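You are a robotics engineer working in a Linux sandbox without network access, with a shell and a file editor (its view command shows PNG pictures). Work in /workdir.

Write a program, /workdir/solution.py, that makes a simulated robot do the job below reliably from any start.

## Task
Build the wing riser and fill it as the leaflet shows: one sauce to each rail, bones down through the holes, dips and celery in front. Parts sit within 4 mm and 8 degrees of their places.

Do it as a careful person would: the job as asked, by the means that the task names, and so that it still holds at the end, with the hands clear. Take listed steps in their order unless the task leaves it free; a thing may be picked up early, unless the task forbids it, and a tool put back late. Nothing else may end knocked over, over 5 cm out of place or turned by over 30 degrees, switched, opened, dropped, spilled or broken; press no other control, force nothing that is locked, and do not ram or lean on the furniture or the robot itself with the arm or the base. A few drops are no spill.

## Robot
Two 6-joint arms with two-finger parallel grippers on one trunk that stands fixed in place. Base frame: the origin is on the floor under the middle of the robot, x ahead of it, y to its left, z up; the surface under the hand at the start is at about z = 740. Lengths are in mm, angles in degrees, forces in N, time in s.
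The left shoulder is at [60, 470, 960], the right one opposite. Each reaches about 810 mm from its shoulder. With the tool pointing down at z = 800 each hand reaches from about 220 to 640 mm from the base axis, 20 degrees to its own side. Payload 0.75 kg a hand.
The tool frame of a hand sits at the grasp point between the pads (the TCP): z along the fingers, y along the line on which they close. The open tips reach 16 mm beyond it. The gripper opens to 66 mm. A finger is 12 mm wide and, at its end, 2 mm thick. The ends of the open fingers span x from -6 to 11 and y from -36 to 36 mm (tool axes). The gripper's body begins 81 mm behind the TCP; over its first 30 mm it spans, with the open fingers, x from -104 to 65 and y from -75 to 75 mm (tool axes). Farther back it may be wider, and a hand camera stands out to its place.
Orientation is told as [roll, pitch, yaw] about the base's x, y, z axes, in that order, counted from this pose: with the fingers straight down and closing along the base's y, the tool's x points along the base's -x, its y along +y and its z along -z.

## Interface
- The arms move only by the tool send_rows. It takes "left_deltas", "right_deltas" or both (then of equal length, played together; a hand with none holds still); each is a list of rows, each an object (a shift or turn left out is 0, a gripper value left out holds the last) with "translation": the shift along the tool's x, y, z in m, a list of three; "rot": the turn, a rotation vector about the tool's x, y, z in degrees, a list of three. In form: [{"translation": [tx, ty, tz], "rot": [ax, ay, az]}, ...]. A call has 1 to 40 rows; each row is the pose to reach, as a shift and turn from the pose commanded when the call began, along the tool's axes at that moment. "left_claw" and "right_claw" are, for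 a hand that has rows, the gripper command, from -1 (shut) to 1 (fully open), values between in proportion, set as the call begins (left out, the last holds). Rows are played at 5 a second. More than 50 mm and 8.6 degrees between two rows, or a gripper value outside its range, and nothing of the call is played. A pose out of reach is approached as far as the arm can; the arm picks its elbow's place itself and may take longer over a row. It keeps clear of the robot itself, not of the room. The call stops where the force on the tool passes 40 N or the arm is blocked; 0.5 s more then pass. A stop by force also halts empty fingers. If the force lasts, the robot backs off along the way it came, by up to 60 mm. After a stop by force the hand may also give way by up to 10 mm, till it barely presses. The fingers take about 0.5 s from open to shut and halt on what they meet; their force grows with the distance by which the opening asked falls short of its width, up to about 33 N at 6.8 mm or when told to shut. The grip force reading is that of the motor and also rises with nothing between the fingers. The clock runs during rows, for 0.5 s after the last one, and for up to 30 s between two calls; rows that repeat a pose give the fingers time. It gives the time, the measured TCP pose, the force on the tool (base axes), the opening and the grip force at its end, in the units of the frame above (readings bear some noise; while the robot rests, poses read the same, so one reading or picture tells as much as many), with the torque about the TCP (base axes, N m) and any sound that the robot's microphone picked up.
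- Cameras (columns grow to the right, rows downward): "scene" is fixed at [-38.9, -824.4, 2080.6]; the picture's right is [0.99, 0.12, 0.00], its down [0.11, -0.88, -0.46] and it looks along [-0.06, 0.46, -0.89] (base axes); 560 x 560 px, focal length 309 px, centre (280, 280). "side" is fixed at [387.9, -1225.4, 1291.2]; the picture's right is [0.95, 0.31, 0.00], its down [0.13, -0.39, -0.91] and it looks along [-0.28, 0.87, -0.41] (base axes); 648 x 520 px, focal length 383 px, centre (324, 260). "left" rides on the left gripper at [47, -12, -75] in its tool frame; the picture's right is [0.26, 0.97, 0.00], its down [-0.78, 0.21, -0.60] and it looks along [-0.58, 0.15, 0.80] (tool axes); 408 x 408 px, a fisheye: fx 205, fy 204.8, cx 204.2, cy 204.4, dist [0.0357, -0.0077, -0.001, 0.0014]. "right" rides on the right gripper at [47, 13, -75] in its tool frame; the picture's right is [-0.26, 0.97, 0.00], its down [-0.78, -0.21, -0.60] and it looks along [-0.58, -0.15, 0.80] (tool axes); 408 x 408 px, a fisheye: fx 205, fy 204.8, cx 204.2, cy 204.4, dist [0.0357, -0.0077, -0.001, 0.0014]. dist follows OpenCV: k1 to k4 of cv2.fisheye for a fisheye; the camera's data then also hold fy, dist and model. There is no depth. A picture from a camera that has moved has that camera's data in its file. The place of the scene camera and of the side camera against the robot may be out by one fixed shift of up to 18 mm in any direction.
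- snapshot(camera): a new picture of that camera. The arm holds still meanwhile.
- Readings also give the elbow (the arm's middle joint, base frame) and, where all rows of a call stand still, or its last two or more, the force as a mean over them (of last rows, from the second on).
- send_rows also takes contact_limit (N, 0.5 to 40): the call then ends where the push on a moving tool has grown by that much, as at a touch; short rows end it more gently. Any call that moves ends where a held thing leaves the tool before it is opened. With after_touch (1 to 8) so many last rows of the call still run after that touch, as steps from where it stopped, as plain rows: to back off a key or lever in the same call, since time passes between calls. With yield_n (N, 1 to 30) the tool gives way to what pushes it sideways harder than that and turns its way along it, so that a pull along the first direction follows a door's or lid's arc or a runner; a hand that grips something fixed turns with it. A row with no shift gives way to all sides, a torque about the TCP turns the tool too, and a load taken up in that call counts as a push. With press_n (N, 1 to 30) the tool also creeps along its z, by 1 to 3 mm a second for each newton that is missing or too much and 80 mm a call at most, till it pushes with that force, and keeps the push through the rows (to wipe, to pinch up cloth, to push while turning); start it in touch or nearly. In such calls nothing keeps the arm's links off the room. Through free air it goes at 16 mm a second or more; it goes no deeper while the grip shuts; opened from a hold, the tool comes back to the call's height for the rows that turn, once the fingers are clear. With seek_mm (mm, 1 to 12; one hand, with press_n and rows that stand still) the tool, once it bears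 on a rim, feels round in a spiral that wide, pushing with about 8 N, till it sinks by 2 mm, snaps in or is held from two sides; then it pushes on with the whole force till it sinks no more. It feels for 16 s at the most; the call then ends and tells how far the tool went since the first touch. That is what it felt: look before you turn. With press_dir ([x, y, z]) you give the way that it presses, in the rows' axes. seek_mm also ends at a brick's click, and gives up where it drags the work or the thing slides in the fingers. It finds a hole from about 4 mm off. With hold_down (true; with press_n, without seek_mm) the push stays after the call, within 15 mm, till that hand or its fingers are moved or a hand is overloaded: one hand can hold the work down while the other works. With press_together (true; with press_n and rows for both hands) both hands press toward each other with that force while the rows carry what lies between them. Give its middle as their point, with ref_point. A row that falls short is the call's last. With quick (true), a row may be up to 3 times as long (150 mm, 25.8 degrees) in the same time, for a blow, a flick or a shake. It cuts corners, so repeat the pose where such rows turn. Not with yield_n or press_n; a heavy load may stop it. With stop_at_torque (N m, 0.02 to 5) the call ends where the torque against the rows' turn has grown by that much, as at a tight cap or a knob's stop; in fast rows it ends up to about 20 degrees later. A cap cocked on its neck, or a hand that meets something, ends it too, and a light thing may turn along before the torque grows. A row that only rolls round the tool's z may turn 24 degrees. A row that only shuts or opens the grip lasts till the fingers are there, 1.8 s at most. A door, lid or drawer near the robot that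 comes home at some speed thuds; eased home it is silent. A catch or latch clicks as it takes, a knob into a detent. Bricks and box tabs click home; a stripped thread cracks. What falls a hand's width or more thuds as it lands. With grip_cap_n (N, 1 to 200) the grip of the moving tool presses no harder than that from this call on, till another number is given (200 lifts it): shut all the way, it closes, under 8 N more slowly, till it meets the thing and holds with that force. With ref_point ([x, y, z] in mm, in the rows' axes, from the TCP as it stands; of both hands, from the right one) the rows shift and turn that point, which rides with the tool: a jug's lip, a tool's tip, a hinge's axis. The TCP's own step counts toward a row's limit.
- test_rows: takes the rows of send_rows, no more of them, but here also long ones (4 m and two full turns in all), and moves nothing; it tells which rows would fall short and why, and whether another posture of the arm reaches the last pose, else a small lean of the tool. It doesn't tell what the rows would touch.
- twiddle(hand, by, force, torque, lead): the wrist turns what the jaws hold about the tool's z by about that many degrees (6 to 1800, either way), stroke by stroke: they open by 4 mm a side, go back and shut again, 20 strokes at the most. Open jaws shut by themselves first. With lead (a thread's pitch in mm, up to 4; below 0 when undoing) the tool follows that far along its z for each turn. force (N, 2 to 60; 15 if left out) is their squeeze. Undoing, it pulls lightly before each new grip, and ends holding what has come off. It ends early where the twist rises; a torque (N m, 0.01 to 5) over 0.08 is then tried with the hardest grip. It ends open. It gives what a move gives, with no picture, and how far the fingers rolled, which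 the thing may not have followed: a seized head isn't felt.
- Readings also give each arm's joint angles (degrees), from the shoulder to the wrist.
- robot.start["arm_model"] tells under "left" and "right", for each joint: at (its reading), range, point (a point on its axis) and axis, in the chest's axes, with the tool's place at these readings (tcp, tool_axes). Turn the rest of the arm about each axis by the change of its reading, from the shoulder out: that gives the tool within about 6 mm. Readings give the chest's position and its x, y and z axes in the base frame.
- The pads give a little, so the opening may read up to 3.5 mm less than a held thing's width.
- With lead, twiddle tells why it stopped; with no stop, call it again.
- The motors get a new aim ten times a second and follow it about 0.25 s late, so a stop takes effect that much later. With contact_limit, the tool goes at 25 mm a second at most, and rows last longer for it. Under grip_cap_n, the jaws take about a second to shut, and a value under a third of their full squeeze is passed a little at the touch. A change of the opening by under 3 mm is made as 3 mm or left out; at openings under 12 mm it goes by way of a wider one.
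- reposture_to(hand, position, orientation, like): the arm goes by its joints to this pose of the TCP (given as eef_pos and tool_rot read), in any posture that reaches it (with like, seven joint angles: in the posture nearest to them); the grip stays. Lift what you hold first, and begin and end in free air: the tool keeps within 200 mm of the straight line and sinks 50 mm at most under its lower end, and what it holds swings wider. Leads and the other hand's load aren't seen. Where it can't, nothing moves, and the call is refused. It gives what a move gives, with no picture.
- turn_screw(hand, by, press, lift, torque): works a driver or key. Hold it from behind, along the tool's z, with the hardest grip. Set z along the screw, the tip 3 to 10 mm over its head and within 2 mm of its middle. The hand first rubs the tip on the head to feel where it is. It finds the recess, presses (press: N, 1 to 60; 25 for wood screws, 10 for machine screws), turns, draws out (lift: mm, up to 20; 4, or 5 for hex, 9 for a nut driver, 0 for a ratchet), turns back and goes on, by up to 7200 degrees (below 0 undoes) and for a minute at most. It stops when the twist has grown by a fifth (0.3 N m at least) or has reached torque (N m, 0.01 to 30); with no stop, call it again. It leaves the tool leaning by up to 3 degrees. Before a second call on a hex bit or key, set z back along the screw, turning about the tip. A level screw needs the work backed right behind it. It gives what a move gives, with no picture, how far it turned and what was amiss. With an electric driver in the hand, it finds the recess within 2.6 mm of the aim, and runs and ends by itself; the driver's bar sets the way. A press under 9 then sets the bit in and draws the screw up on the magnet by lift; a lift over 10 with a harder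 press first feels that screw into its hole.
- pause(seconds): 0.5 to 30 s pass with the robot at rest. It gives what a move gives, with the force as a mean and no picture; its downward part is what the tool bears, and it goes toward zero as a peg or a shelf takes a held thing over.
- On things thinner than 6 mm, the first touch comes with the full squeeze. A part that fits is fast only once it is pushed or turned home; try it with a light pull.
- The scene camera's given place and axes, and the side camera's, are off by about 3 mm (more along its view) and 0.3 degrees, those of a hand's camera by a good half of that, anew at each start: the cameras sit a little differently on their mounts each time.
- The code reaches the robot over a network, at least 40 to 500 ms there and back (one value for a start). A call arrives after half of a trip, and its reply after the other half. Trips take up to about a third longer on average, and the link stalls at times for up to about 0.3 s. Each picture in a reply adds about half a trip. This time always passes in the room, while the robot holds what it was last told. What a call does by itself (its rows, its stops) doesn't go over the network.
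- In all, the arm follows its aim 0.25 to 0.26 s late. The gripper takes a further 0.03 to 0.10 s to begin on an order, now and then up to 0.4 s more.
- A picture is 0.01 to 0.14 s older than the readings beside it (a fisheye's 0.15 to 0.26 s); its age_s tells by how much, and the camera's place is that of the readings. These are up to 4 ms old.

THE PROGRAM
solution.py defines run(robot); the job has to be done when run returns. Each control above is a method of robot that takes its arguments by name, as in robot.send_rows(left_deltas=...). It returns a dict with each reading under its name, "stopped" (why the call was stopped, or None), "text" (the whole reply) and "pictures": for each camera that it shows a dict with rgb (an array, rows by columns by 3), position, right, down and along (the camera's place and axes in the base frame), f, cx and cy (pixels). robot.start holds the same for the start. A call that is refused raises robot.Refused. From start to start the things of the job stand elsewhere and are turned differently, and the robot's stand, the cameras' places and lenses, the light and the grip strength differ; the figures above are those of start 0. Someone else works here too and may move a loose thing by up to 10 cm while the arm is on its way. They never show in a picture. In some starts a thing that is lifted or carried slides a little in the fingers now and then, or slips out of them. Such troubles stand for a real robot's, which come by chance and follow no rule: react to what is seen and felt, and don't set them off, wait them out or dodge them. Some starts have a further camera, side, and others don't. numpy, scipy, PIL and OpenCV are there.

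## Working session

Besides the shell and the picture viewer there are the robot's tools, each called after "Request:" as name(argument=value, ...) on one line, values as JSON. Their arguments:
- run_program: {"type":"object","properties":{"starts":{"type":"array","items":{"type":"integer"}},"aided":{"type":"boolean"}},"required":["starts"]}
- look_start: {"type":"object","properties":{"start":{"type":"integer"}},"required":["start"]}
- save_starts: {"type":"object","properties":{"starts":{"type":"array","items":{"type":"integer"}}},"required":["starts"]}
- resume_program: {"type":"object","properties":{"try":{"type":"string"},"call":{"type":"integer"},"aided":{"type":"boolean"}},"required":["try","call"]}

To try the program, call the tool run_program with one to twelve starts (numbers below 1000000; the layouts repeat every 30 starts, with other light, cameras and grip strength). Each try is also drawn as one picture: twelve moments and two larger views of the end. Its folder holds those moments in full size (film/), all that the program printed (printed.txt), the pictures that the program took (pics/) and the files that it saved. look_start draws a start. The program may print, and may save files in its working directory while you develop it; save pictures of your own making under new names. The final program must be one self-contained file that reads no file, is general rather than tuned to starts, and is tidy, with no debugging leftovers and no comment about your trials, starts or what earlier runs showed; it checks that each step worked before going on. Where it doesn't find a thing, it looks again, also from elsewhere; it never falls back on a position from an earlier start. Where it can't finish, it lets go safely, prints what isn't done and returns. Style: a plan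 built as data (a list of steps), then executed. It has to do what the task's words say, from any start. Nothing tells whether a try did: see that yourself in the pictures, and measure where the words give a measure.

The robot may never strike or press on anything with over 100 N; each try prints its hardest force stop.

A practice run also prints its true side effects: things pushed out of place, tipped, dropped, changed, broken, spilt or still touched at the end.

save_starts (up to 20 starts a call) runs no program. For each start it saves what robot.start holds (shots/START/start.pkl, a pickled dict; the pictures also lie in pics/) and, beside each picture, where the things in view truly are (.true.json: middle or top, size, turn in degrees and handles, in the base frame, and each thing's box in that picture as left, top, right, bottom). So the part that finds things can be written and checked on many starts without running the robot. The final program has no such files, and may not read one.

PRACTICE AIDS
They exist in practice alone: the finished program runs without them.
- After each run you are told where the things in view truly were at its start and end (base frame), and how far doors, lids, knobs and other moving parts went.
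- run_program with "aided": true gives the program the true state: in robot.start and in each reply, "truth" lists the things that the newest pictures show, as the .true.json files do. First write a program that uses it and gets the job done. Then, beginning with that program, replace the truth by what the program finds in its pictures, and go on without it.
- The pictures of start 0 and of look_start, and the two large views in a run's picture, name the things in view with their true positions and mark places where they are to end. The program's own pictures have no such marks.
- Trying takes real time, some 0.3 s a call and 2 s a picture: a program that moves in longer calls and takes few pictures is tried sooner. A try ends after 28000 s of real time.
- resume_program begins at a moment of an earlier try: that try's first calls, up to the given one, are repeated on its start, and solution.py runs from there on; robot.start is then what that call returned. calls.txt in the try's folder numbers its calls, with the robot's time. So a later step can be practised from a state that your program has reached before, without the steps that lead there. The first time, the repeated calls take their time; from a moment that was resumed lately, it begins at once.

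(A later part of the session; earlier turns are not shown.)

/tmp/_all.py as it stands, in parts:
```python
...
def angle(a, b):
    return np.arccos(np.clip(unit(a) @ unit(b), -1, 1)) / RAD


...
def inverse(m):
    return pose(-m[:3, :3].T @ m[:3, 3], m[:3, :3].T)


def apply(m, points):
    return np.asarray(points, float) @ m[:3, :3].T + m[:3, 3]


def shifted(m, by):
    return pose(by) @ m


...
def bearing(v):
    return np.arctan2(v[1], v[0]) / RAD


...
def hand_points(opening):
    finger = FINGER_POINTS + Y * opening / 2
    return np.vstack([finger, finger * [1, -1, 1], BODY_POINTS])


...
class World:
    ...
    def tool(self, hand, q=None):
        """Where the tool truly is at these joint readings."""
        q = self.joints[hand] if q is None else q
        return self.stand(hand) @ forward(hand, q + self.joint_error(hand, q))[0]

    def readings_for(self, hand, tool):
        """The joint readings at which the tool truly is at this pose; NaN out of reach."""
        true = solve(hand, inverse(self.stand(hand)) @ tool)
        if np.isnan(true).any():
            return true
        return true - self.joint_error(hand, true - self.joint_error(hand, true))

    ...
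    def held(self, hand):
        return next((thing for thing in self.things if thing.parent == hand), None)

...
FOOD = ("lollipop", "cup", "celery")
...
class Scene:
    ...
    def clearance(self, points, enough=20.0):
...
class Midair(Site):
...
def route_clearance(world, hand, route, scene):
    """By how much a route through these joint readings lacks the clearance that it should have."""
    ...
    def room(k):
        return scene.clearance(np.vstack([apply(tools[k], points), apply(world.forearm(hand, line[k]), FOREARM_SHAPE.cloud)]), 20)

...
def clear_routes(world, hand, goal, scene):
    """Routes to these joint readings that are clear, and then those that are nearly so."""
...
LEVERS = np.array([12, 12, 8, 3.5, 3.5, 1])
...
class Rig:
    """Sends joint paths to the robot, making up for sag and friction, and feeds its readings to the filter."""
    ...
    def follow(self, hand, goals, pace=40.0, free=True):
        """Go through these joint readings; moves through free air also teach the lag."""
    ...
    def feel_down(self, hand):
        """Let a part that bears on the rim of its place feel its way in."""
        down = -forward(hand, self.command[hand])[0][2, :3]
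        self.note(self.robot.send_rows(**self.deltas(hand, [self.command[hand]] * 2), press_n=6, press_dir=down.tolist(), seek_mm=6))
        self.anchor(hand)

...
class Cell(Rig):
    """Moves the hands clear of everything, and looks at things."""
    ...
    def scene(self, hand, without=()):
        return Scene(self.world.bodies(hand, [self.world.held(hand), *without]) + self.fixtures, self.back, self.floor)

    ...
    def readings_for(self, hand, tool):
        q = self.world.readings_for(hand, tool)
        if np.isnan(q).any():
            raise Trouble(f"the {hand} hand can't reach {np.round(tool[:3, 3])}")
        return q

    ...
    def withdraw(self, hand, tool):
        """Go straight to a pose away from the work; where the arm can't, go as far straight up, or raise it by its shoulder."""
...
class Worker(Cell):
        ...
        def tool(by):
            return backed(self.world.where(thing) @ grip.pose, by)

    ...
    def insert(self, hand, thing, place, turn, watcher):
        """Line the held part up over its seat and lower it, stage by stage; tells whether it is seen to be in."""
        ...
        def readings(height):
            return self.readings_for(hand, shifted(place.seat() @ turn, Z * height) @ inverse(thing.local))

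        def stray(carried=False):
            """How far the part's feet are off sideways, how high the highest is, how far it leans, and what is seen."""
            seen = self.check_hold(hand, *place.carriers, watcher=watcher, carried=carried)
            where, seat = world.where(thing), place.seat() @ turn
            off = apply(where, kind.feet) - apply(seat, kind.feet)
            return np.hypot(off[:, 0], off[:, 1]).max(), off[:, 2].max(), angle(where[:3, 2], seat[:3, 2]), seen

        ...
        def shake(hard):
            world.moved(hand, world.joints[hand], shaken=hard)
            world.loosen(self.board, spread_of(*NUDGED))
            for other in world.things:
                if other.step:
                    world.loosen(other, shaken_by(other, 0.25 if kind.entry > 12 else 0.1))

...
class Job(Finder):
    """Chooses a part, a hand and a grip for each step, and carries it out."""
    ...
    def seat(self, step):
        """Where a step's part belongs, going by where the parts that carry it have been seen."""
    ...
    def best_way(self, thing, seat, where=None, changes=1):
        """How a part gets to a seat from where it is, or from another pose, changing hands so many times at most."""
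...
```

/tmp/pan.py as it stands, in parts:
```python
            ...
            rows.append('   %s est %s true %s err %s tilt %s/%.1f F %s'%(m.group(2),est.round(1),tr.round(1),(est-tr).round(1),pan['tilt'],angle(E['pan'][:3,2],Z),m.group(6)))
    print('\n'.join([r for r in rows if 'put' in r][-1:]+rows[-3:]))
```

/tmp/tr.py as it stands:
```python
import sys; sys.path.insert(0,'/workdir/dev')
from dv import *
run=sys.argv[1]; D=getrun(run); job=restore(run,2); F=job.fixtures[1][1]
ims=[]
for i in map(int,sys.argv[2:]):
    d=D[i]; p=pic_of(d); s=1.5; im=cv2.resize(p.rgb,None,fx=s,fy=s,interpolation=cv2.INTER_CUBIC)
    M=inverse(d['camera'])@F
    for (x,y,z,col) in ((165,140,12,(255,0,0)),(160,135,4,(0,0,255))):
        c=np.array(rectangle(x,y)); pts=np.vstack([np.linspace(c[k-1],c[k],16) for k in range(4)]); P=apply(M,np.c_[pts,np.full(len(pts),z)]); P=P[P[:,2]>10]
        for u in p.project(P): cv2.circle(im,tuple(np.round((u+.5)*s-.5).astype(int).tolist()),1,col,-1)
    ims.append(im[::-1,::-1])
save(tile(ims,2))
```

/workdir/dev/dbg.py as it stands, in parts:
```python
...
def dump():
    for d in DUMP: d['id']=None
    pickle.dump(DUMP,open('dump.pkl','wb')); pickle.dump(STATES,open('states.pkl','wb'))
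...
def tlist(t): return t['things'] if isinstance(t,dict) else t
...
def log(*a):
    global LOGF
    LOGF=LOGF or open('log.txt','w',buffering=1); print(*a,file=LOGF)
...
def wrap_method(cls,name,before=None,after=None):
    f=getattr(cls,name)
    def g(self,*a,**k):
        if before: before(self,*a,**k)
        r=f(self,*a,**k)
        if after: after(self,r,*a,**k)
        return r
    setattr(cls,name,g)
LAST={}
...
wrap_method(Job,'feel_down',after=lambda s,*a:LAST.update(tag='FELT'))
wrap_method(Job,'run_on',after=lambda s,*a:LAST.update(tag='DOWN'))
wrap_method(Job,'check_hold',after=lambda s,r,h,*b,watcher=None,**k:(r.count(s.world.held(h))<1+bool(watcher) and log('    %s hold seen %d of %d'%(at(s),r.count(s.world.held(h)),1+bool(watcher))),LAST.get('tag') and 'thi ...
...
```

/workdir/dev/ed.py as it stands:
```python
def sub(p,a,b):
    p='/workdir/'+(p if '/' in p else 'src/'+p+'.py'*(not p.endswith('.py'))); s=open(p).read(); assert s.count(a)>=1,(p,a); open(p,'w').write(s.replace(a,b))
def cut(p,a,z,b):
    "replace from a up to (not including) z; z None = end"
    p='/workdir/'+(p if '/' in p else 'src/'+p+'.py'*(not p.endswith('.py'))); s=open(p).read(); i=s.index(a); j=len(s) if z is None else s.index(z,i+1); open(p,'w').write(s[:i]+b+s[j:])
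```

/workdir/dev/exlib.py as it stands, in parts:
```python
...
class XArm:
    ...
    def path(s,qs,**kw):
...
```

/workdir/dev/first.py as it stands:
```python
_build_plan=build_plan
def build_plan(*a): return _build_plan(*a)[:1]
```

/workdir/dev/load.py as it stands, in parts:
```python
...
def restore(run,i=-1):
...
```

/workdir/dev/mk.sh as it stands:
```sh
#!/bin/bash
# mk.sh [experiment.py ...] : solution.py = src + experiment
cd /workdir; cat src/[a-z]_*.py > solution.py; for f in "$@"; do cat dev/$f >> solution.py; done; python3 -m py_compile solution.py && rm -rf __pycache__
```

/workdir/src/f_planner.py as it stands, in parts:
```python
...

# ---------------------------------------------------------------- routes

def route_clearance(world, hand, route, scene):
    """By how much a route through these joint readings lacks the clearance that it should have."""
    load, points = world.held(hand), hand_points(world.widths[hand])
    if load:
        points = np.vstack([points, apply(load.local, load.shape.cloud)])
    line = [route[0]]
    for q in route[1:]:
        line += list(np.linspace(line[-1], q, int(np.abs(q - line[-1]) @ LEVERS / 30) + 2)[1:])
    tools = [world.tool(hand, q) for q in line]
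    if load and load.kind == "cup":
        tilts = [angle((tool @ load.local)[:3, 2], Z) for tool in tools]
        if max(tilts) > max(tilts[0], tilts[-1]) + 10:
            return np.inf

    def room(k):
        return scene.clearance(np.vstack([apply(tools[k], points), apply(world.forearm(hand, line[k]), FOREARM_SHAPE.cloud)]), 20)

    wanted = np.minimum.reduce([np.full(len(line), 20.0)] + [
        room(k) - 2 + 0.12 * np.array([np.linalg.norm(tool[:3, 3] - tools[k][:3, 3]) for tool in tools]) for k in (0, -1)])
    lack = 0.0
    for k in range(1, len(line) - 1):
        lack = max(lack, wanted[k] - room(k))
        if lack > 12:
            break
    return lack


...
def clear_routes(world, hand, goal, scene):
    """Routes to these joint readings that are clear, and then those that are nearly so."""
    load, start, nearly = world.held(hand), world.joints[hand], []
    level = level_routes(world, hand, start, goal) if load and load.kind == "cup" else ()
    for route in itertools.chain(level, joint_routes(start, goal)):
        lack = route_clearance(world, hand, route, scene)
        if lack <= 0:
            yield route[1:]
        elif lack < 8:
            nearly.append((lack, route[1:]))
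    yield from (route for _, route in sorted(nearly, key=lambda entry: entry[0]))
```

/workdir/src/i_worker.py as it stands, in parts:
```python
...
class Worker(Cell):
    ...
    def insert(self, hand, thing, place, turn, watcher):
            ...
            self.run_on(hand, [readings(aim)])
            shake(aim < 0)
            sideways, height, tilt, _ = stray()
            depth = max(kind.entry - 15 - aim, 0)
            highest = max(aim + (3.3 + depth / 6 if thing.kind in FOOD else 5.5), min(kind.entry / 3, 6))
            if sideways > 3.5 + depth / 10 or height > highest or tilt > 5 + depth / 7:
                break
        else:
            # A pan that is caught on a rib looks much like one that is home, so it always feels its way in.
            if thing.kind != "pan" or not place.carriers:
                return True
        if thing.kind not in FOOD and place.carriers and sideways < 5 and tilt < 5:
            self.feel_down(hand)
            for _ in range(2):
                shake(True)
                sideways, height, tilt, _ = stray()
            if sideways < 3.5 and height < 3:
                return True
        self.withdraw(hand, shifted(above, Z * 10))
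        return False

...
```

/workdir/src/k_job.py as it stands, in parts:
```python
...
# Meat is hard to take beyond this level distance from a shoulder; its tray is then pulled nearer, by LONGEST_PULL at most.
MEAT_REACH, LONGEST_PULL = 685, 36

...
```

```bash
cd /workdir; cat > /tmp/e.py <<'E'
import sys; sys.path.insert(0,'/workdir/dev')
from ed import *
cut('i_worker','''        else:
            # A pan that is caught''','''        self.withdraw(hand, shifted(above, Z * 10))''','''        else:
            if thing.kind != "pan":
                return True
        if thing.kind == "pan" and sideways < 6 and tilt < 5:
            # A pan that has caught on a rib slides off it when it is drawn to the middle.
            for _ in range(3):
                if sideways < 1.6 and height < 2.6:
                    break
                self.follow(hand, [readings(-1)], pace=4, free=False)
                shake(True)
                sideways, height, tilt, _ = stray()
            if sideways < 2.8 and height < 3.3:
                return True
        elif thing.kind not in FOOD and place.carriers and sideways < 5 and tilt < 5:
            self.feel_down(hand)
            for _ in range(2):
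                shake(True)
                sideways, height, tilt, _ = stray()
            if sideways < 3.5 and height < 3:
                return True
''')
sub('dev/dbg.py',"wrap_method(Job,'run_on'","wrap_method(Job,'follow',after=lambda s,r,h,g,pace=0,free=1:pace==4 and LAST.update(tag='FELT'))\nwrap_method(Job,'run_on'")
E
python3 /tmp/e.py; dev/mk.sh first.py dbg.py; sed -i 's/rows\[-3:\]/rows[-5:]/' /tmp/pan.py; python3 /tmp/tr.py 026_start16 18 21; sed -n 14,60p runs/026_start124/log.txt | cut -c1-200 | grep -n "TROUBLE"; head -20 runs/026_start124/log.txt | cut -c1-200
```

```text
22:  #7 c180 p74 t267 TROUBLE the pan doesn't go into its place
31:  #10 c215 p90 t320 TROUBLE the left arm was stopped: stopped in row 9 (left hand): the held thing left the tool; the commanded pose is now the measured one
  #0 c49 p13 t58 searched 11s  missing 14
  #1 c66 p18 t84 searched 5s  missing []
  trays {'rail': [-0.4, 587.0, 312.4], 'lollipop': [-0.1, 538.8, -251.9]}
  trays {'rail': [-0.4, 587.0, 312.4], 'lollipop': [-0.1, 538.8, -251.9]}
#2 c68 p18 t91 cpu21 STEP 19 pan None
  c68 p18 t91 pick l cost 3.3 lean 41 at [-10.  -82.5  19.9] w3.0
    c79 p21 t106 took w2.5 f28.0 local [-0.  -0.3  0.  -1.8  0.   0.2]
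  #3 c82 p22 t108 put l cost 1.5 tilt 0
    c90 p24 t125 hold seen 1 of 2
  #4 c90 p24 t125 TROUBLE the pan has swung in the fingers
#5 c100 p26 t139 cpu25 STEP 19 pan None
  #6 c100 p26 t139 put l cost 0.2 tilt 0
    c109 p30 t148 over w off [-0.3  1.9 10.7] rot [-0.7  0.3  0.5] w2.5 F[-3.  5.  0.]
    c112 p32 t151 over w off [ 1.8 -1.1 13.5] rot [ 0.1 -0.4  0.5] w2.5 F[-1.  2. -1.]
    c115 p34 t154 over w off [-1.9 -0.2  7.4] rot [-0.4  0.2 -0.1] w2.5 F[-4.  4. -0.]
    c118 p36 t158 over w off [ 0.5 -0.2 10.7] rot [0.2 0.1 0.1] w2.5 F[-2.  3. -0.]
    c121 p38 t160 DOWN w off [ 1.6 -2.   3.8] rot [ 0.7 -0.7  0.5] w2.5 F[-1.  2.  1.]
  TEXT 122 send_rows the left tool went since the first touch: [-0.2, -0.9, -2.3]
    c125 p40 t179 caught up board
    c125 p40 t179 FELT w off [-1.2  1.5  3.2] rot [1.8 0.4 0.8] w2.5 F[ 2. -3.  1.]
```

View /tmp/v.png

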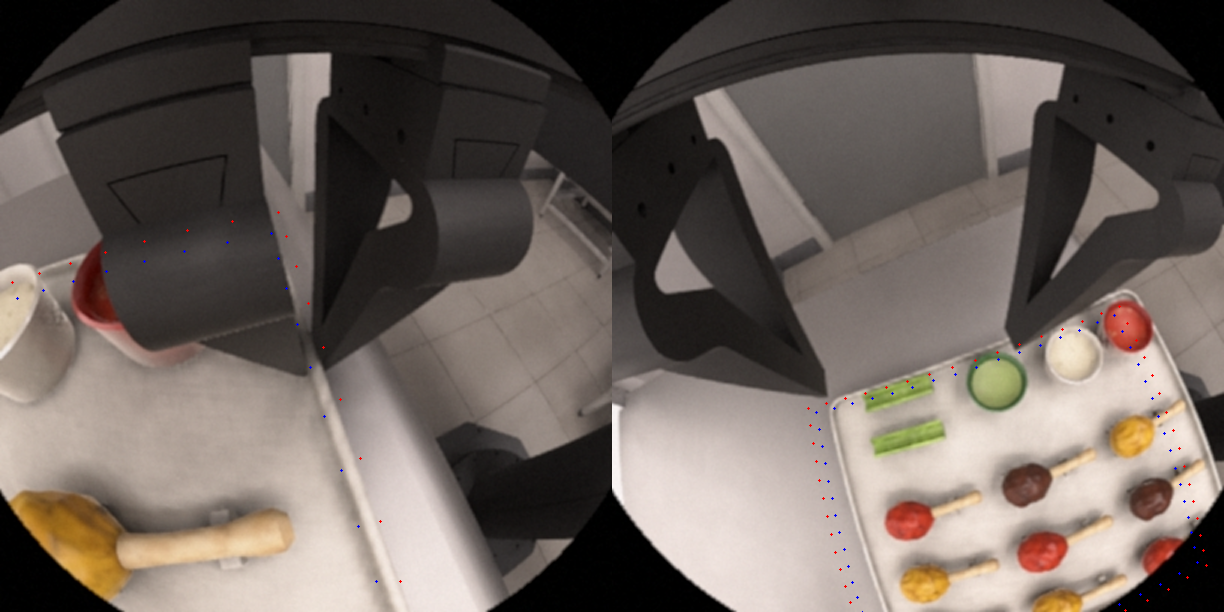

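```bash
cd /workdir; sed -i 's/MEAT_REACH, LONGEST_PULL = 685, 36/MEAT_REACH, LONGEST_PULL = 685, 34/' src/k_job.py; dev/mk.sh first.py dbg.py; cat > /tmp/mv.py <<'E'
import sys; sys.path.insert(0,'/workdir/dev')
from load import *
D=pickle.load(open(f'/workdir/runs/{sys.argv[1]}/dump.pkl','rb')); last=None
for i,d in enumerate(D):
    t=d['truth']; t=t['things'] if isinstance(t,dict) else t
    s=sorted((x['centre'],x['yaw'],x['tilt']) for x in t if sys.argv[2] in x['name'])
    if s and (last is None or any(x not in last for x in s)): print(i,d['call'],s); last=(last or [])+s
E
python3 /tmp/mv.py 026_start124 side; python3 /tmp/mv.py 026_start124 pan | head -8; grep -n "TROUBLE\|pick\|put" runs/026_start124/log.txt | cut -c1-150; python3 /tmp/mv.py 025_start124 side | head -5
```

```text
0 9 [([419.0, 383.0, 802.0], -90.0, 0), ([419.0, 427.0, 802.0], -90.0, 0)]
22 89 [([404.0, 372.0, 802.0], -91.0, 0), ([405.0, 416.0, 802.0], -91.0, 0)]
0 9 [([415.0, 268.0, 752.0], -90.0, 0)]
21 82 [([414.0, 269.0, 778.0], -90.0, 2)]
22 89 [([501.0, -51.0, 788.0], 180.0, 14)]
24 97 [([498.0, -48.0, 802.0], 180.0, 14)]
26 105 [([502.0, -38.0, 790.0], -179.0, 1)]
27 106 [([502.0, -39.0, 790.0], -179.0, 1)]
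28 108 [([502.0, -36.0, 778.0], -179.0, 1)]
30 111 [([504.0, -39.0, 781.0], -179.0, 1)]
6:  c68 p18 t91 pick l cost 3.3 lean 41 at [-10.  -82.5  19.9] w3.0
8:  #3 c82 p22 t108 put l cost 1.5 tilt 0
10:  #4 c90 p24 t125 TROUBLE the pan has swung in the fingers
12:  #6 c100 p26 t139 put l cost 0.2 tilt 0
35:  #7 c180 p74 t267 TROUBLE the pan doesn't go into its place
37:  #9 c188 p76 t280 put l cost 0.7 tilt 0
44:  #10 c215 p90 t320 TROUBLE the left arm was stopped: stopped in row 9 (left hand): the held thing left the tool; the commanded pose is now the mea
47:  c235 p94 t348 pick r cost 1.2 lean 31 at [62.5 -7.7 21.4] w3.0
49:  #13 c252 p98 t368 put r cost 0.1 tilt 0
0 9 [([419.0, 383.0, 802.0], -90.0, 0), ([419.0, 427.0, 802.0], -90.0, 0)]
22 89 [([401.0, 370.0, 802.0], -91.0, 0), ([402.0, 414.0, 802.0], -91.0, 0)]
56 157 [([402.0, 370.0, 802.0], -91.0, 0), ([402.0, 414.0, 802.0], -91.0, 0)]
59 167 [([402.0, 371.0, 828.0], -91.0, 0), ([402.0, 414.0, 802.0], -91.0, 0)]
60 172 [([398.0, -40.0, 837.0], -180.0, 1), ([402.0, 414.0, 802.0], -91.0, 0)]
```

Request:
run_program(starts=[126,129,137,16,132,121], aided=true)

```text
start 126: the program ran to its end; ended at 162 s after 131 calls; force stops 0; side effects: none; picture: runs/027_start126/film.png
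truly, at the start (base frame, mm): wing riser board middle [486.0, 22.0, 752.0], turned -90.0 degrees; drip pan middle [415.0, 268.0, 752.0], turned -90.0 degrees; stepped side middle [419.0, 427.0, 802.0], turned -90.0 degrees; stepped side middle [419.0, 383.0, 802.0], turned -90.0 degrees; wing rail middle [520.0, 315.0, 757.0], turned -90.0 degrees; buffalo chicken lollipop middle [494.0, -265.0, 760.0], turned -92.0 degrees; buffalo chicken lollipop middle [593.0, -328.0, 760.0], turned -92.0 degrees; buffalo chicken lollipop middle [396.0, -202.0, 760.0], turned -92.0 degrees; wing rail middle [576.0, 315.0, 757.0], turned -90.0 degrees; barbecue chicken lollipop middle [596.0, -208.0, 760.0], turned -92.0 degrees; barbecue chicken lollipop middle [394.0, -262.0, 760.0], turned -92.0 degrees; barbecue chicken lollipop middle [493.0, -325.0, 760.0], turned -92.0 degrees; wing rail middle [632.0, 315.0, 757.0], turned -90.0 degrees; lemon chicken lollipop middle [393.0, -322.0, 760.0], turned -92.0 degrees; lemon chicken lollipop middle [496.0, -205.0, 760.0], turned -92.0 degrees; lemon chicken lollipop middle [594.0, -267.0, 760.0], turned -92.0 degrees
truly, at the end (base frame, mm): wing riser board middle [486.0, 22.0, 752.0], turned -90.0 degrees; drip pan middle [527.0, 21.0, 768.0], turned 90.0 degrees; stepped side middle [419.0, 427.0, 802.0], turned -90.0 degrees; stepped side middle [419.0, 383.0, 802.0], turned -90.0 degrees; wing rail middle [520.0, 315.0, 757.0], turned -90.0 degrees; buffalo chicken lollipop middle [494.0, -265.0, 760.0], turned -92.0 degrees; buffalo chicken lollipop middle [593.0, -328.0, 760.0], turned -92.0 degrees; buffalo chicken lollipop middle [396.0, -202.0, 760.0], turned -92.0 degrees; wing rail middle [576.0, 315.0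, 757.0], turned -90.0 degrees; barbecue chicken lollipop middle [596.0, -208.0, 760.0], turned -92.0 degrees; barbecue chicken lollipop middle [394.0, -262.0, 760.0], turned -92.0 degrees; barbecue chicken lollipop middle [493.0, -325.0, 760.0], turned -92.0 degrees; wing rail middle [632.0, 315.0, 757.0], turned -90.0 degrees; lemon chicken lollipop middle [393.0, -322.0, 760.0], turned -92.0 degrees; lemon chicken lollipop middle [496.0, -205.0, 760.0], turned -92.0 degrees; lemon chicken lollipop middle [594.0, -267.0, 760.0], turned -92.0 degrees
The wing riser is built and filled.
c131 p42 t162 cpu32 []

start 129: the program ran to its end; ended at 197 s after 130 calls; force stops 0; side effects: none; picture: runs/027_start129/film.png
truly, at the start (base frame, mm): wing riser board middle [484.0, 15.0, 752.0], turned -88.0 degrees; drip pan middle [421.0, 271.0, 752.0], turned -90.0 degrees; stepped side middle [426.0, 430.0, 802.0], turned -90.0 degrees; stepped side middle [426.0, 386.0, 802.0], turned -90.0 degrees; wing rail middle [526.0, 317.0, 757.0], turned -90.0 degrees; buffalo chicken lollipop middle [507.0, -255.0, 760.0], turned -88.0 degrees; buffalo chicken lollipop middle [609.0, -311.0, 760.0], turned -88.0 degrees; buffalo chicken lollipop middle [404.0, -199.0, 760.0], turned -88.0 degrees; wing rail middle [582.0, 317.0, 757.0], turned -90.0 degrees; barbecue chicken lollipop middle [604.0, -191.0, 760.0], turned -88.0 degrees; barbecue chicken lollipop middle [407.0, -259.0, 760.0], turned -88.0 degrees; barbecue chicken lollipop middle [509.0, -314.0, 760.0], turned -88.0 degrees; wing rail middle [638.0, 316.0, 757.0], turned -90.0 degrees; lemon chicken lollipop middle [409.0, -319.0, 760.0], turned -88.0 degrees; lemon chicken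 lollipop middle [504.0, -195.0, 760.0], turned -88.0 degrees; lemon chicken lollipop middle [607.0, -250.0, 760.0], turned -88.0 degrees
truly, at the end (base frame, mm): wing riser board middle [484.0, 15.0, 752.0], turned -88.0 degrees; drip pan middle [524.0, 16.0, 768.0], turned 92.0 degrees; stepped side middle [426.0, 430.0, 802.0], turned -90.0 degrees; stepped side middle [426.0, 386.0, 802.0], turned -90.0 degrees; wing rail middle [526.0, 317.0, 757.0], turned -90.0 degrees; buffalo chicken lollipop middle [507.0, -255.0, 760.0], turned -88.0 degrees; buffalo chicken lollipop middle [609.0, -311.0, 760.0], turned -88.0 degrees; buffalo chicken lollipop middle [404.0, -199.0, 760.0], turned -88.0 degrees; wing rail middle [582.0, 317.0, 757.0], turned -90.0 degrees; barbecue chicken lollipop middle [604.0, -191.0, 760.0], turned -88.0 degrees; barbecue chicken lollipop middle [407.0, -259.0, 760.0], turned -88.0 degrees; barbecue chicken lollipop middle [509.0, -314.0, 760.0], turned -88.0 degrees; wing rail middle [638.0, 316.0, 757.0], turned -90.0 degrees; lemon chicken lollipop middle [409.0, -319.0, 760.0], turned -88.0 degrees; lemon chicken lollipop middle [504.0, -195.0, 760.0], turned -88.0 degrees; lemon chicken lollipop middle [607.0, -250.0, 760.0], turned -88.0 degrees
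The wing riser is built and filled.
c130 p42 t196 cpu33 []

start 137: the program ran to its end; ended at 262 s after 183 calls; force stops 0; side effects: none; picture: runs/027_start137/film.png
truly, at the start (base frame, mm): wing riser board middle [554.0, 56.0, 752.0], turned -88.0 degrees; drip pan middle [465.0, 318.0, 752.0], turned -90.0 degrees; stepped side middle [469.0, 477.0, 802.0], turned -90.0 degrees; stepped side middle [469.0, 433.0, 802.0], turned -90.0 degrees; wing rail middle [570.0, 365.0, 757.0], turned -90.0 degrees; buffalo chicken lollipop middle [542.0, -195.0, 760.0], turned -90.0 degrees; buffalo chicken lollipop middle [642.0, -254.0, 760.0], turned -90.0 degrees; buffalo chicken lollipop middle [441.0, -136.0, 760.0], turned -90.0 degrees; wing rail middle [626.0, 365.0, 757.0], turned -90.0 degrees; barbecue chicken lollipop middle [641.0, -134.0, 760.0], turned -90.0 degrees; barbecue chicken lollipop middle [441.0, -195.0, 760.0], turned -90.0 degrees; barbecue chicken lollipop middle [542.0, -255.0, 760.0], turned -90.0 degrees; wing rail middle [682.0, 365.0, 757.0], turned -90.0 degrees; lemon chicken lollipop middle [442.0, -255.0, 760.0], turned -90.0 degrees; lemon chicken lollipop middle [541.0, -135.0, 760.0], turned -90.0 degrees; lemon chicken lollipop middle [641.0, -194.0, 760.0], turned -90.0 degrees
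truly, at the end (base frame, mm): wing riser board middle [555.0, 55.0, 752.0], turned -88.0 degrees; drip pan middle [596.0, 55.0, 768.0], turned 92.0 degrees; stepped side middle [469.0, 477.0, 802.0], turned -90.0 degrees; stepped side middle [469.0, 433.0, 802.0], turned -90.0 degrees; wing rail middle [570.0, 365.0, 757.0], turned -90.0 degrees; buffalo chicken lollipop middle [519.0, -208.0, 760.0], turned -90.0 degrees; buffalo chicken lollipop middle [619.0, -268.0, 760.0], turned -90.0 degrees; buffalo chicken lollipop middle [419.0, -147.0, 760.0], turned -90.0 degrees; wing rail middle [626.0, 365.0, 757.0], turned -90.0 degrees; barbecue chicken lollipop middle [619.0, -148.0, 760.0], turned -90.0 degrees; barbecue chicken lollipop middle [419.0, -207.0, 760.0], turned -90.0 degrees; barbecue chicken lollipop middle [519.0, -267.0, 760.0], turned -90.0 degrees; wing rail middle [682.0, 365.0, 757.0], turned -90.0 degrees; lemon chicken lollipop middle [419.0, -267.0, 760.0], turned -90.0 degrees; lemon chicken lollipop middle [519.0, -147.0, 760.0], turned -90.0 degrees; lemon chicken lollipop middle [619.0, -208.0, 760.0], turned -90.0 degrees
The wing riser is built and filled.
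c183 p57 t262 cpu46 []

start 16: the program ran to its end; ended at 289 s after 167 calls; force stops 0; side effects: none; picture: runs/027_start16/film.png
truly, at the start (base frame, mm): wing riser board middle [532.0, 116.0, 752.0], turned -90.0 degrees; drip pan middle [468.0, 370.0, 752.0], turned -91.0 degrees; stepped side middle [475.0, 529.0, 802.0], turned -91.0 degrees; stepped side middle [474.0, 485.0, 802.0], turned -91.0 degrees; wing rail middle [574.0, 415.0, 757.0], turned -91.0 degrees; buffalo chicken lollipop middle [550.0, -149.0, 760.0], turned -94.0 degrees; buffalo chicken lollipop middle [646.0, -216.0, 760.0], turned -94.0 degrees; buffalo chicken lollipop middle [454.0, -83.0, 760.0], turned -94.0 degrees; wing rail middle [630.0, 414.0, 757.0], turned -91.0 degrees; barbecue chicken lollipop middle [654.0, -96.0, 760.0], turned -94.0 degrees; barbecue chicken lollipop middle [450.0, -142.0, 760.0], turned -94.0 degrees; barbecue chicken lollipop middle [546.0, -209.0, 760.0], turned -94.0 degrees; wing rail middle [686.0, 414.0, 757.0], turned -91.0 degrees; lemon chicken lollipop middle [446.0, -202.0, 760.0], turned -94.0 degrees; lemon chicken lollipop middle [554.0, -89.0, 760.0], turned -94.0 degrees; lemon chicken lollipop middle [650.0, -156.0, 760.0], turned -94.0 degrees
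truly, at the end (base frame, mm): wing riser board middle [532.0, 116.0, 752.0], turned -90.0 degrees; drip pan middle [571.0, 116.0, 768.0], turned 90.0 degrees; stepped side middle [475.0, 529.0, 802.0], turned -91.0 degrees; stepped side middle [474.0, 485.0, 802.0], turned -91.0 degrees; wing rail middle [574.0, 415.0, 757.0], turned -91.0 degrees; buffalo chicken lollipop middle [517.0, -158.0, 759.0], turned -93.0 degrees; buffalo chicken lollipop middle [618.0, -234.0, 757.0], turned 22.0 degrees; buffalo chicken lollipop middle [422.0, -93.0, 759.0], turned -92.0 degrees; wing rail middle [630.0, 414.0, 757.0], turned -91.0 degrees; barbecue chicken lollipop middle [625.0, -111.0, 757.0], turned -20.0 degrees; barbecue chicken lollipop middle [416.0, -153.0, 759.0], turned -91.0 degrees; barbecue chicken lollipop middle [508.0, -220.0, 759.0], turned -87.0 degrees; wing rail middle [686.0, 414.0, 757.0], turned -91.0 degrees; lemon chicken lollipop middle [407.0, -212.0, 759.0], turned -94.0 degrees; lemon chicken lollipop middle [522.0, -99.0, 759.0], turned -93.0 degrees; lemon chicken lollipop middle [616.0, -164.0, 760.0], turned -93.0 degrees
The wing riser is built and filled.
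c167 p50 t289 cpu41 []

start 132: the program ran to its end; ended at 219 s after 155 calls; force stops 0; side effects: none; picture: runs/027_start132/film.png
truly, at the start (base frame, mm): wing riser board middle [558.0, 57.0, 752.0], turned -92.0 degrees; drip pan middle [465.0, 328.0, 752.0], turned -93.0 degrees; stepped side middle [477.0, 486.0, 802.0], turned -93.0 degrees; stepped side middle [475.0, 442.0, 802.0], turned -93.0 degrees; wing rail middle [572.0, 370.0, 757.0], turned -93.0 degrees; buffalo chicken lollipop middle [545.0, -217.0, 760.0], turned -89.0 degrees; buffalo chicken lollipop middle [646.0, -274.0, 760.0], turned -89.0 degrees; buffalo chicken lollipop middle [443.0, -159.0, 760.0], turned -89.0 degrees; wing rail middle [628.0, 367.0, 757.0], turned -93.0 degrees; barbecue chicken lollipop middle [643.0, -154.0, 760.0], turned -89.0 degrees; barbecue chicken lollipop middle [445.0, -219.0, 760.0], turned -89.0 degrees; barbecue chicken lollipop middle [546.0, -276.0, 760.0], turned -89.0 degrees; wing rail middle [684.0, 364.0, 757.0], turned -93.0 degrees; lemon chicken lollipop middle [446.0, -279.0, 760.0], turned -89.0 degrees; lemon chicken lollipop middle [543.0, -157.0, 760.0], turned -89.0 degrees; lemon chicken lollipop middle [645.0, -214.0, 760.0], turned -89.0 degrees
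truly, at the end (base frame, mm): wing riser board middle [558.0, 57.0, 752.0], turned -92.0 degrees; drip pan middle [598.0, 54.0, 768.0], turned 88.0 degrees; stepped side middle [477.0, 486.0, 802.0], turned -93.0 degrees; stepped side middle [475.0, 442.0, 802.0], turned -93.0 degrees; wing rail middle [572.0, 370.0, 757.0], turned -93.0 degrees; buffalo chicken lollipop middle [520.0, -231.0, 760.0], turned -89.0 degrees; buffalo chicken lollipop middle [622.0, -288.0, 760.0], turned -89.0 degrees; buffalo chicken lollipop middle [419.0, -173.0, 760.0], turned -89.0 degrees; wing rail middle [628.0, 367.0, 757.0], turned -93.0 degrees; barbecue chicken lollipop middle [620.0, -168.0, 760.0], turned -89.0 degrees; barbecue chicken lollipop middle [420.0, -232.0, 760.0], turned -89.0 degrees; barbecue chicken lollipop middle [522.0, -290.0, 760.0], turned -89.0 degrees; wing rail middle [684.0, 364.0, 757.0], turned -93.0 degrees; lemon chicken lollipop middle [422.0, -292.0, 760.0], turned -89.0 degrees; lemon chicken lollipop middle [519.0, -170.0, 760.0], turned -89.0 degrees; lemon chicken lollipop middle [620.0, -228.0, 760.0], turned -89.0 degrees
The wing riser is built and filled.
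c155 p44 t219 cpu41 []

start 121: the program ran to its end; ended at 167 s after 146 calls; force stops 0; side effects: none; picture: runs/027_start121/film.png
truly, at the start (base frame, mm): wing riser board middle [508.0, -35.0, 752.0], turned -89.0 degrees; drip pan middle [419.0, 222.0, 752.0], turned -90.0 degrees; stepped side middle [425.0, 381.0, 802.0], turned -90.0 degrees; stepped side middle [424.0, 337.0, 802.0], turned -90.0 degrees; wing rail middle [525.0, 268.0, 757.0], turned -90.0 degrees; buffalo chicken lollipop middle [508.0, -312.0, 760.0], turned -95.0 degrees; buffalo chicken lollipop middle [602.0, -380.0, 760.0], turned -95.0 degrees; buffalo chicken lollipop middle [414.0, -243.0, 760.0], turned -95.0 degrees; wing rail middle [581.0, 268.0, 757.0], turned -90.0 degrees; barbecue chicken lollipop middle [613.0, -261.0, 760.0], turned -95.0 degrees; barbecue chicken lollipop middle [408.0, -303.0, 760.0], turned -95.0 degrees; barbecue chicken lollipop middle [503.0, -371.0, 760.0], turned -95.0 degrees; wing rail middle [637.0, 267.0, 757.0], turned -90.0 degrees; lemon chicken lollipop middle [403.0, -362.0, 760.0], turned -95.0 degrees; lemon chicken lollipop middle [513.0, -252.0, 760.0], turned -95.0 degrees; lemon chicken lollipop middle [608.0, -320.0, 760.0], turned -95.0 degrees
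truly, at the end (base frame, mm): wing riser board middle [508.0, -35.0, 752.0], turned -89.0 degrees; drip pan middle [549.0, -35.0, 768.0], turned 91.0 degrees; stepped side middle [425.0, 381.0, 802.0], turned -90.0 degrees; stepped side middle [424.0, 337.0, 802.0], turned -90.0 degrees; wing rail middle [525.0, 268.0, 757.0], turned -90.0 degrees; buffalo chicken lollipop middle [508.0, -312.0, 760.0], turned -95.0 degrees; buffalo chicken lollipop middle [602.0, -380.0, 760.0], turned -95.0 degrees; buffalo chicken lollipop middle [414.0, -243.0, 760.0], turned -95.0 degrees; wing rail middle [581.0, 268.0, 757.0], turned -90.0 degrees; barbecue chicken lollipop middle [613.0, -261.0, 760.0], turned -95.0 degrees; barbecue chicken lollipop middle [408.0, -303.0, 760.0], turned -95.0 degrees; barbecue chicken lollipop middle [503.0, -371.0, 760.0], turned -95.0 degrees; wing rail middle [637.0, 268.0, 757.0], turned -90.0 degrees; lemon chicken lollipop middle [403.0, -362.0, 760.0], turned -95.0 degrees; lemon chicken lollipop middle [513.0, -252.0, 760.0], turned -95.0 degrees; lemon chicken lollipop middle [608.0, -320.0, 760.0], turned -95.0 degrees
The wing riser is built and filled.
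c146 p52 t167 cpu33 []
```

```bash
cd /workdir; python3 /tmp/mv.py 027_start16 barbecue | head; grep "pinched\|let go" runs/027*/log.txt | cut -c1-170; cat > /tmp/rt.py <<'E'
import sys; sys.path.insert(0,'/workdir/dev')
from load import *
job=restore('026_start124',3); W=job.world; h='left'; t=W.held(h); seat=job.seat(job.todo[0]); w=job.best_way(t,seat)
goal=W.readings_for(h,shifted(seat@w.turn,Z*24)@inverse(t.local)); sc=job.scene(h)
print(W.joints[h],goal)
for k,route in enumerate(itertools.islice(clear_routes(W,h,goal,sc),2)):
    print('route',np.round(route),route_clearance(W,h,[W.joints[h]]+route,sc))
    line=[W.joints[h]]
    for q in route: line+=list(np.linspace(line[-1],q,int(np.abs(q-line[-1])@LEVERS/60)+2)[1:])
    for q in line:
        P=W.tool(h,q)@t.local; c=apply(P,t.shape.cloud); print(P[:3,3].round(),'yaw %.0f tilt %.0f low %.0f clear %.1f hand %.1f'%(bearing(P[:3,0]),angle(P[:3,2],Z),c[:,2].min(),sc.clearance(c,50),sc.clearance(apply(W.tool(h,q),hand_points(3)),50)))
E
python3 /tmp/rt.py
```

```text
0 9 [([450.0, -142.0, 760.0], -94.0, 85), ([546.0, -209.0, 760.0], -94.0, 85), ([654.0, -96.0, 760.0], -94.0, 85)]
19 84 [([416.0, -153.0, 759.0], -91.0, 85), ([508.0, -220.0, 759.0], -87.0, 85), ([625.0, -111.0, 757.0], -20.0, 79)]
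runs/027_start132/log.txt:  c75 p18 t106 pinched at [ 399.5 -338.3  762.5] off [-3.5  0.6 -1.9] w3.7 F[0.0, 0.1, 6.2]
runs/027_start132/log.txt:    c77 p19 t110 let go at w3.7 [ 371.7 -351.1  760.7] F[4.9, 2.7, -7.3]
runs/027_start137/log.txt:  c75 p18 t111 pinched at [ 379.2 -316.3  762.5] off [-1.3  0.5 -0.1] w3.8 F[-0.8, 0.9, 5.3]
runs/027_start137/log.txt:    c77 p19 t115 let go at w3.8 [ 354.6 -326.6  762.5] F[4.9, 1.4, -4.1]
runs/027_start16/log.txt:  c75 p18 t136 pinched at [ 391.9 -250.   762.5] off [ 0.5  2.2 -0.1] w3.8 F[-2.1, -1.6, 5.4]
runs/027_start16/log.txt:    c77 p19 t141 let go at w3.8 [ 361.7 -258.8  762.9] F[5.4, 2.9, -0.6]
[ 52.55  28.74 117.53 -82.26  34.27 -56.32] [46.1  49.96 72.14 51.48 38.47 97.41]
route [[ 53.   7. 118. -82.  34. -56.]
 [ 46.  46.  72.  51.  38.  97.]
 [ 46.  50.  72.  51.  38.  97.]] 0.0
[414. 266. 773.] yaw 1 tilt 3 low 783 clear 24.7 hand 30.1
[422. 256. 802.] yaw 1 tilt 5 low 810 clear 34.3 hand 50.0
[428. 247. 832.] yaw 1 tilt 8 low 833 clear 42.1 hand 50.0
[434. 241. 863.] yaw 1 tilt 13 low 857 clear 49.0 hand 50.0
[438. 236. 895.] yaw 1 tilt 17 low 881 clear 50.0 hand 50.0
[440. 233. 927.] yaw 2 tilt 21 low 905 clear 50.0 hand 50.0
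[430. 224. 909.] yaw 9 tilt 26 low 882 clear 50.0 hand 50.0
[420. 213. 894.] yaw 17 tilt 32 low 861 clear 50.0 hand 50.0
[410. 199. 880.] yaw 23 tilt 38 low 835 clear 50.0 hand 50.0
[401. 183. 869.] yaw 30 tilt 44 low 813 clear 50.0 hand 50.0
[393. 165. 860.] yaw 36 tilt 49 low 795 clear 48.8 hand 50.0
[386. 145. 854.] yaw 42 tilt 54 low 783 clear 30.8 hand 50.0
[380. 125. 849.] yaw 49 tilt 59 low 775 clear 23.8 hand 50.0
[377. 104. 847.] yaw 56 tilt 63 low 770 clear 30.1 hand 50.0
[376.  83. 847.] yaw 65 tilt 66 low 769 clear 29.1 hand 50.0
[378.  63. 849.] yaw 75 tilt 68 low 772 clear 32.1 hand 50.0
[381.  44. 852.] yaw 90 tilt 70 low 779 clear 37.4 hand 50.0
[387.  26. 855.] yaw 110 tilt 71 low 788 clear 40.4 hand 50.0
[395.  10. 859.] yaw 136 tilt 70 low 800 clear 43.6 hand 50.0
[404.  -4. 863.] yaw 163 tilt 69 low 803 clear 42.8 hand 50.0
[415. -16. 867.] yaw -176 tilt 67 low 801 clear 41.2 hand 50.0
[427. -26. 870.] yaw -162 tilt 64 low 801 clear 41.3 hand 50.0
[440. -34. 873.] yaw -151 tilt 60 low 803 clear 42.9 hand 50.0
[453. -40. 873.] yaw -142 tilt 56 low 806 clear 45.8 hand 50.0
[465. -44. 873.] yaw -135 tilt 50 low 810 clear 49.7 hand 50.0
[477. -46. 871.] yaw -128 tilt 45 low 814 clear 50.0 hand 50.0
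[488. -47. 867.] yaw -122 tilt 38 low 819 clear 50.0 hand 50.0
[498. -48. 862.] yaw -115 tilt 32 low 823 clear 50.0 hand 50.0
[506. -48. 856.] yaw -109 tilt 25 low 829 clear 50.0 hand 50.0
[512. -48. 849.] yaw -103 tilt 17 low 834 clear 50.0 hand 50.0
[517. -47. 840.] yaw -96 tilt 10 low 840 clear 50.0 hand 50.0
[519. -48. 832.] yaw -89 tilt 4 low 840 clear 50.0 hand 50.0
[512. -40. 784.] yaw -89 tilt 0 low 799 clear 34.6 hand 28.0
route [[ 53.   7. 118. -82.  34. -56.]
 [ 46.  28.  72.  51.  38.  97.]
 [ 46.  50.  72.  51.  38.  97.]] 0.0
[414. 266. 773.] yaw 1 tilt 3 low 783 clear 24.7 hand 30.1
[422. 256. 802.] yaw 1 tilt 5 low 810 clear 34.3 hand 50.0
[428. 247. 832.] yaw 1 tilt 8 low 833 clear 42.1 hand 50.0
[434. 241. 863.] yaw 1 tilt 13 low 857 clear 49.0 hand 50.0
[438. 236. 895.] yaw 1 tilt 17 low 881 clear 50.0 hand 50.0
[440. 233. 927.] yaw 2 tilt 21 low 905 clear 50.0 hand 50.0
[429. 223. 913.] yaw 10 tilt 28 low 883 clear 50.0 hand 50.0
[419. 208. 902.] yaw 18 tilt 35 low 864 clear 50.0 hand 50.0
[408. 191. 893.] yaw 25 tilt 42 low 841 clear 50.0 hand 50.0
[399. 170. 888.] yaw 32 tilt 49 low 824 clear 50.0 hand 50.0
[392. 148. 887.] yaw 38 tilt 56 low 813 clear 50.0 hand 50.0
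[386. 124. 889.] yaw 44 tilt 62 low 809 clear 50.0 hand 50.0
[383. 100. 894.] yaw 50 tilt 68 low 812 clear 50.0 hand 50.0
[382.  76. 902.] yaw 58 tilt 72 low 819 clear 50.0 hand 50.0
[385.  53. 913.] yaw 67 tilt 76 low 832 clear 50.0 hand 50.0
[389.  31. 927.] yaw 82 tilt 78 low 851 clear 50.0 hand 50.0
[396.  12. 941.] yaw 114 tilt 79 low 874 clear 50.0 hand 50.0
[406.  -4. 957.] yaw 168 tilt 79 low 891 clear 50.0 hand 50.0
[417. -18. 972.] yaw -160 tilt 77 low 898 clear 50.0 hand 50.0
[429. -29. 987.] yaw -145 tilt 74 low 908 clear 50.0 hand 50.0
[ 443.  -37. 1002.] yaw -136 tilt 70 low 920 clear 50.0 hand 50.0
[ 456.  -42. 1014.] yaw -129 tilt 65 low 934 clear 50.0 hand 50.0
[ 470.  -46. 1025.] yaw -124 tilt 59 low 949 clear 50.0 hand 50.0
[ 483.  -48. 1034.] yaw -119 tilt 53 low 964 clear 50.0 hand 50.0
[ 494.  -49. 1041.] yaw -114 tilt 46 low 981 clear 50.0 hand 50.0
[ 505.  -49. 1045.] yaw -109 tilt 39 low 999 clear 50.0 hand 50.0
[ 513.  -49. 1049.] yaw -104 tilt 32 low 1015 clear 50.0 hand 50.0
[ 519.  -50. 1050.] yaw -98 tilt 26 low 1021 clear 50.0 hand 50.0
[ 524.  -52. 1051.] yaw -91 tilt 22 low 1029 clear 50.0 hand 50.0
[527. -55. 998.] yaw -91 tilt 18 low 983 clear 50.0 hand 50.0
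[528. -56. 944.] yaw -90 tilt 13 low 937 clear 50.0 hand 50.0
[525. -54. 890.] yaw -90 tilt 9 low 890 clear 50.0 hand 50.0
[520. -49. 837.] yaw -89 tilt 4 low 844 clear 50.0 hand 50.0
[512. -40. 784.] yaw -89 tilt 0 low 799 clear 34.6 hand 28.0
```

```bash
cd /workdir; cat > /tmp/e.py <<'E'
import sys; sys.path.insert(0,'/workdir/dev')
from ed import *
sub('f_planner','''    if load and load.kind == "cup":
        tilts = [angle((tool @ load.local)[:3, 2], Z) for tool in tools]
        if max(tilts) > max(tilts[0], tilts[-1]) + 10:
            return np.inf
''','''    lack = 0.0
    if load and load.kind in CARRIED_LEVEL:
        tilts = [angle((tool @ load.local)[:3, 2], Z) for tool in tools]
        if max(tilts) > max(tilts[0], tilts[-1]) + 10:
            lack = CARRIED_LEVEL[load.kind] * max(tilts)
''')
sub('f_planner','''    lack = 0.0
    for k in range(1, len(line) - 1):
        lack = max(lack, wanted[k] - room(k))
        if lack > 12:
            break
''','''    for k in range(1, len(line) - 1):
        if lack > 12:
            break
        lack = max(lack, wanted[k] - room(k))
''')
sub('f_planner','''if load and load.kind == "cup" else ()''','''if load and load.kind in CARRIED_LEVEL else ()''')
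sub('f_planner','''# ---------------------------------------------------------------- routes

''','''# ---------------------------------------------------------------- routes

# What a degree of tilt counts as, in lacking clearance: a cup would spill, the pan may swing in the fingers.
CARRIED_LEVEL = {"cup": np.inf, "pan": 0.04}


''')
E
python3 /tmp/e.py; sed -i 's/,sc),2))/,sc),1))/; s/LEVERS\/60/LEVERS\/160/' /tmp/rt.py; python3 /tmp/rt.py
cat > dev/x1.py <<'E'
def peek(s,tag):
    r=ROBOT.snapshot(camera='scene'); log('   PEEK',tag,s.world.tool('right')[:3,3],s.reply['right_ft_force'],s.reply['right_ft_torque'],[(t['centre'],t['yaw']) for t in tlist(r['truth']) if 'barb' in t['name'] or 'buff' in t['name']])
def rff(self):
    _sf=Rig.set_fingers; _gl=Cell.glide
    def sf(s,h,o,*a): peek(s,'before fingers %.0f'%o); _sf(s,h,o,*a); peek(s,'after fingers')
    def gl(s,h,*t,**k): _gl(s,h,*t,**k); peek(s,'after glide')
    Rig.set_fingers=sf; Cell.glide=gl
    def stop(*a,**k): raise Exception('done')
    self.find_parts=stop
    _rff(self)
_rff=Job.reach_for_food; Job.reach_for_food=rff
E
dev/mk.sh first.py dbg.py x1.py
```

```text
[ 52.55  28.74 117.53 -82.26  34.27 -56.32] [46.1  49.96 72.14 51.48 38.47 97.41]
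route [[ 53.  13. 115. -58.  41. -86.]
 [ 52.  15. 112. -54.  56. -73.]
 [ 51.  17. 108. -47.  70. -61.]
 [ 51.  19. 105. -39.  83. -47.]
 [ 50.  21. 102. -28.  94. -32.]
 [ 49.  23.  98. -14. 102. -15.]
 [ 49.  25.  95.   1. 105.   4.]
 [ 48.  27.  91.  15. 103.  23.]
 [ 48.  30.  87.  28.  97.  42.]
 [ 47.  32.  83.  38.  87.  59.]
 [ 47.  34.  78.  44.  75.  75.]
 [ 47.  37.  74.  45.  61.  92.]
 [ 46.  40.  69.  40.  48. 113.]
 [ 46.  50.  72.  51.  38.  97.]] 0.0
[414. 266. 773.] yaw 1 tilt 3 low 783 clear 24.7 hand 30.1
[418. 265. 811.] yaw 1 tilt 2 low 823 clear 25.0 hand 50.0
[418. 265. 848.] yaw 1 tilt 2 low 860 clear 26.3 hand 50.0
[414. 266. 883.] yaw 1 tilt 3 low 893 clear 41.6 hand 50.0
[385. 302. 883.] yaw 23 tilt 3 low 894 clear 50.0 hand 50.0
[342. 320. 884.] yaw 46 tilt 3 low 896 clear 50.0 hand 50.0
[294. 315. 885.] yaw 68 tilt 2 low 897 clear 50.0 hand 50.0
[249. 286. 886.] yaw 91 tilt 2 low 898 clear 50.0 hand 50.0
[216. 238. 887.] yaw 113 tilt 2 low 900 clear 50.0 hand 50.0
[202. 175. 888.] yaw 136 tilt 2 low 901 clear 50.0 hand 50.0
[212. 106. 889.] yaw 158 tilt 1 low 902 clear 50.0 hand 50.0
[245.  41. 890.] yaw -179 tilt 1 low 904 clear 50.0 hand 50.0
[299. -11. 891.] yaw -157 tilt 1 low 905 clear 50.0 hand 50.0
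[367. -45. 892.] yaw -134 tilt 1 low 906 clear 50.0 hand 50.0
[441. -55. 893.] yaw -112 tilt 0 low 908 clear 50.0 hand 50.0
[478. -48. 892.] yaw -101 tilt 1 low 905 clear 50.0 hand 50.0
[512. -40. 894.] yaw -89 tilt 0 low 909 clear 50.0 hand 50.0
[513. -44. 840.] yaw -90 tilt 0 low 854 clear 50.0 hand 50.0
[512. -40. 784.] yaw -89 tilt 0 low 799 clear 34.6 hand 28.0
```

Request:
run_program(starts=[16], aided=true)

```text
start 16: the program ran to its end; ended at 153 s after 90 calls; force stops 0; side effects: none; picture: runs/028_start16/film.png
truly, at the start (base frame, mm): wing riser board middle [532.0, 116.0, 752.0], turned -90.0 degrees; drip pan middle [468.0, 370.0, 752.0], turned -91.0 degrees; stepped side middle [475.0, 529.0, 802.0], turned -91.0 degrees; stepped side middle [474.0, 485.0, 802.0], turned -91.0 degrees; wing rail middle [574.0, 415.0, 757.0], turned -91.0 degrees; buffalo chicken lollipop middle [550.0, -149.0, 760.0], turned -94.0 degrees; buffalo chicken lollipop middle [646.0, -216.0, 760.0], turned -94.0 degrees; buffalo chicken lollipop middle [454.0, -83.0, 760.0], turned -94.0 degrees; wing rail middle [630.0, 414.0, 757.0], turned -91.0 degrees; barbecue chicken lollipop middle [654.0, -96.0, 760.0], turned -94.0 degrees; barbecue chicken lollipop middle [450.0, -142.0, 760.0], turned -94.0 degrees; barbecue chicken lollipop middle [546.0, -209.0, 760.0], turned -94.0 degrees; wing rail middle [686.0, 414.0, 757.0], turned -91.0 degrees; lemon chicken lollipop middle [446.0, -202.0, 760.0], turned -94.0 degrees; lemon chicken lollipop middle [554.0, -89.0, 760.0], turned -94.0 degrees; lemon chicken lollipop middle [650.0, -156.0, 760.0], turned -94.0 degrees
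truly, at the end (base frame, mm): wing riser board middle [532.0, 116.0, 752.0], turned -90.0 degrees; drip pan middle [468.0, 370.0, 752.0], turned -91.0 degrees; stepped side middle [475.0, 529.0, 802.0], turned -91.0 degrees; stepped side middle [474.0, 485.0, 802.0], turned -91.0 degrees; wing rail middle [574.0, 415.0, 757.0], turned -91.0 degrees; buffalo chicken lollipop middle [515.0, -156.0, 759.0], turned -92.0 degrees; buffalo chicken lollipop middle [609.0, -222.0, 759.0], turned -88.0 degrees; buffalo chicken lollipop middle [421.0, -90.0, 760.0], turned -94.0 degrees; wing rail middle [630.0, 414.0, 757.0], turned -91.0 degrees; barbecue chicken lollipop middle [620.0, -101.0, 760.0], turned -91.0 degrees; barbecue chicken lollipop middle [414.0, -149.0, 759.0], turned -94.0 degrees; barbecue chicken lollipop middle [510.0, -218.0, 759.0], turned -85.0 degrees; wing rail middle [686.0, 414.0, 757.0], turned -91.0 degrees; lemon chicken lollipop middle [407.0, -209.0, 759.0], turned -93.0 degrees; lemon chicken lollipop middle [520.0, -96.0, 759.0], turned -92.0 degrees; lemon chicken lollipop middle [615.0, -161.0, 759.0], turned -91.0 degrees
CRASH Exception('done')
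c90 p19 t152 cpu24 []
```

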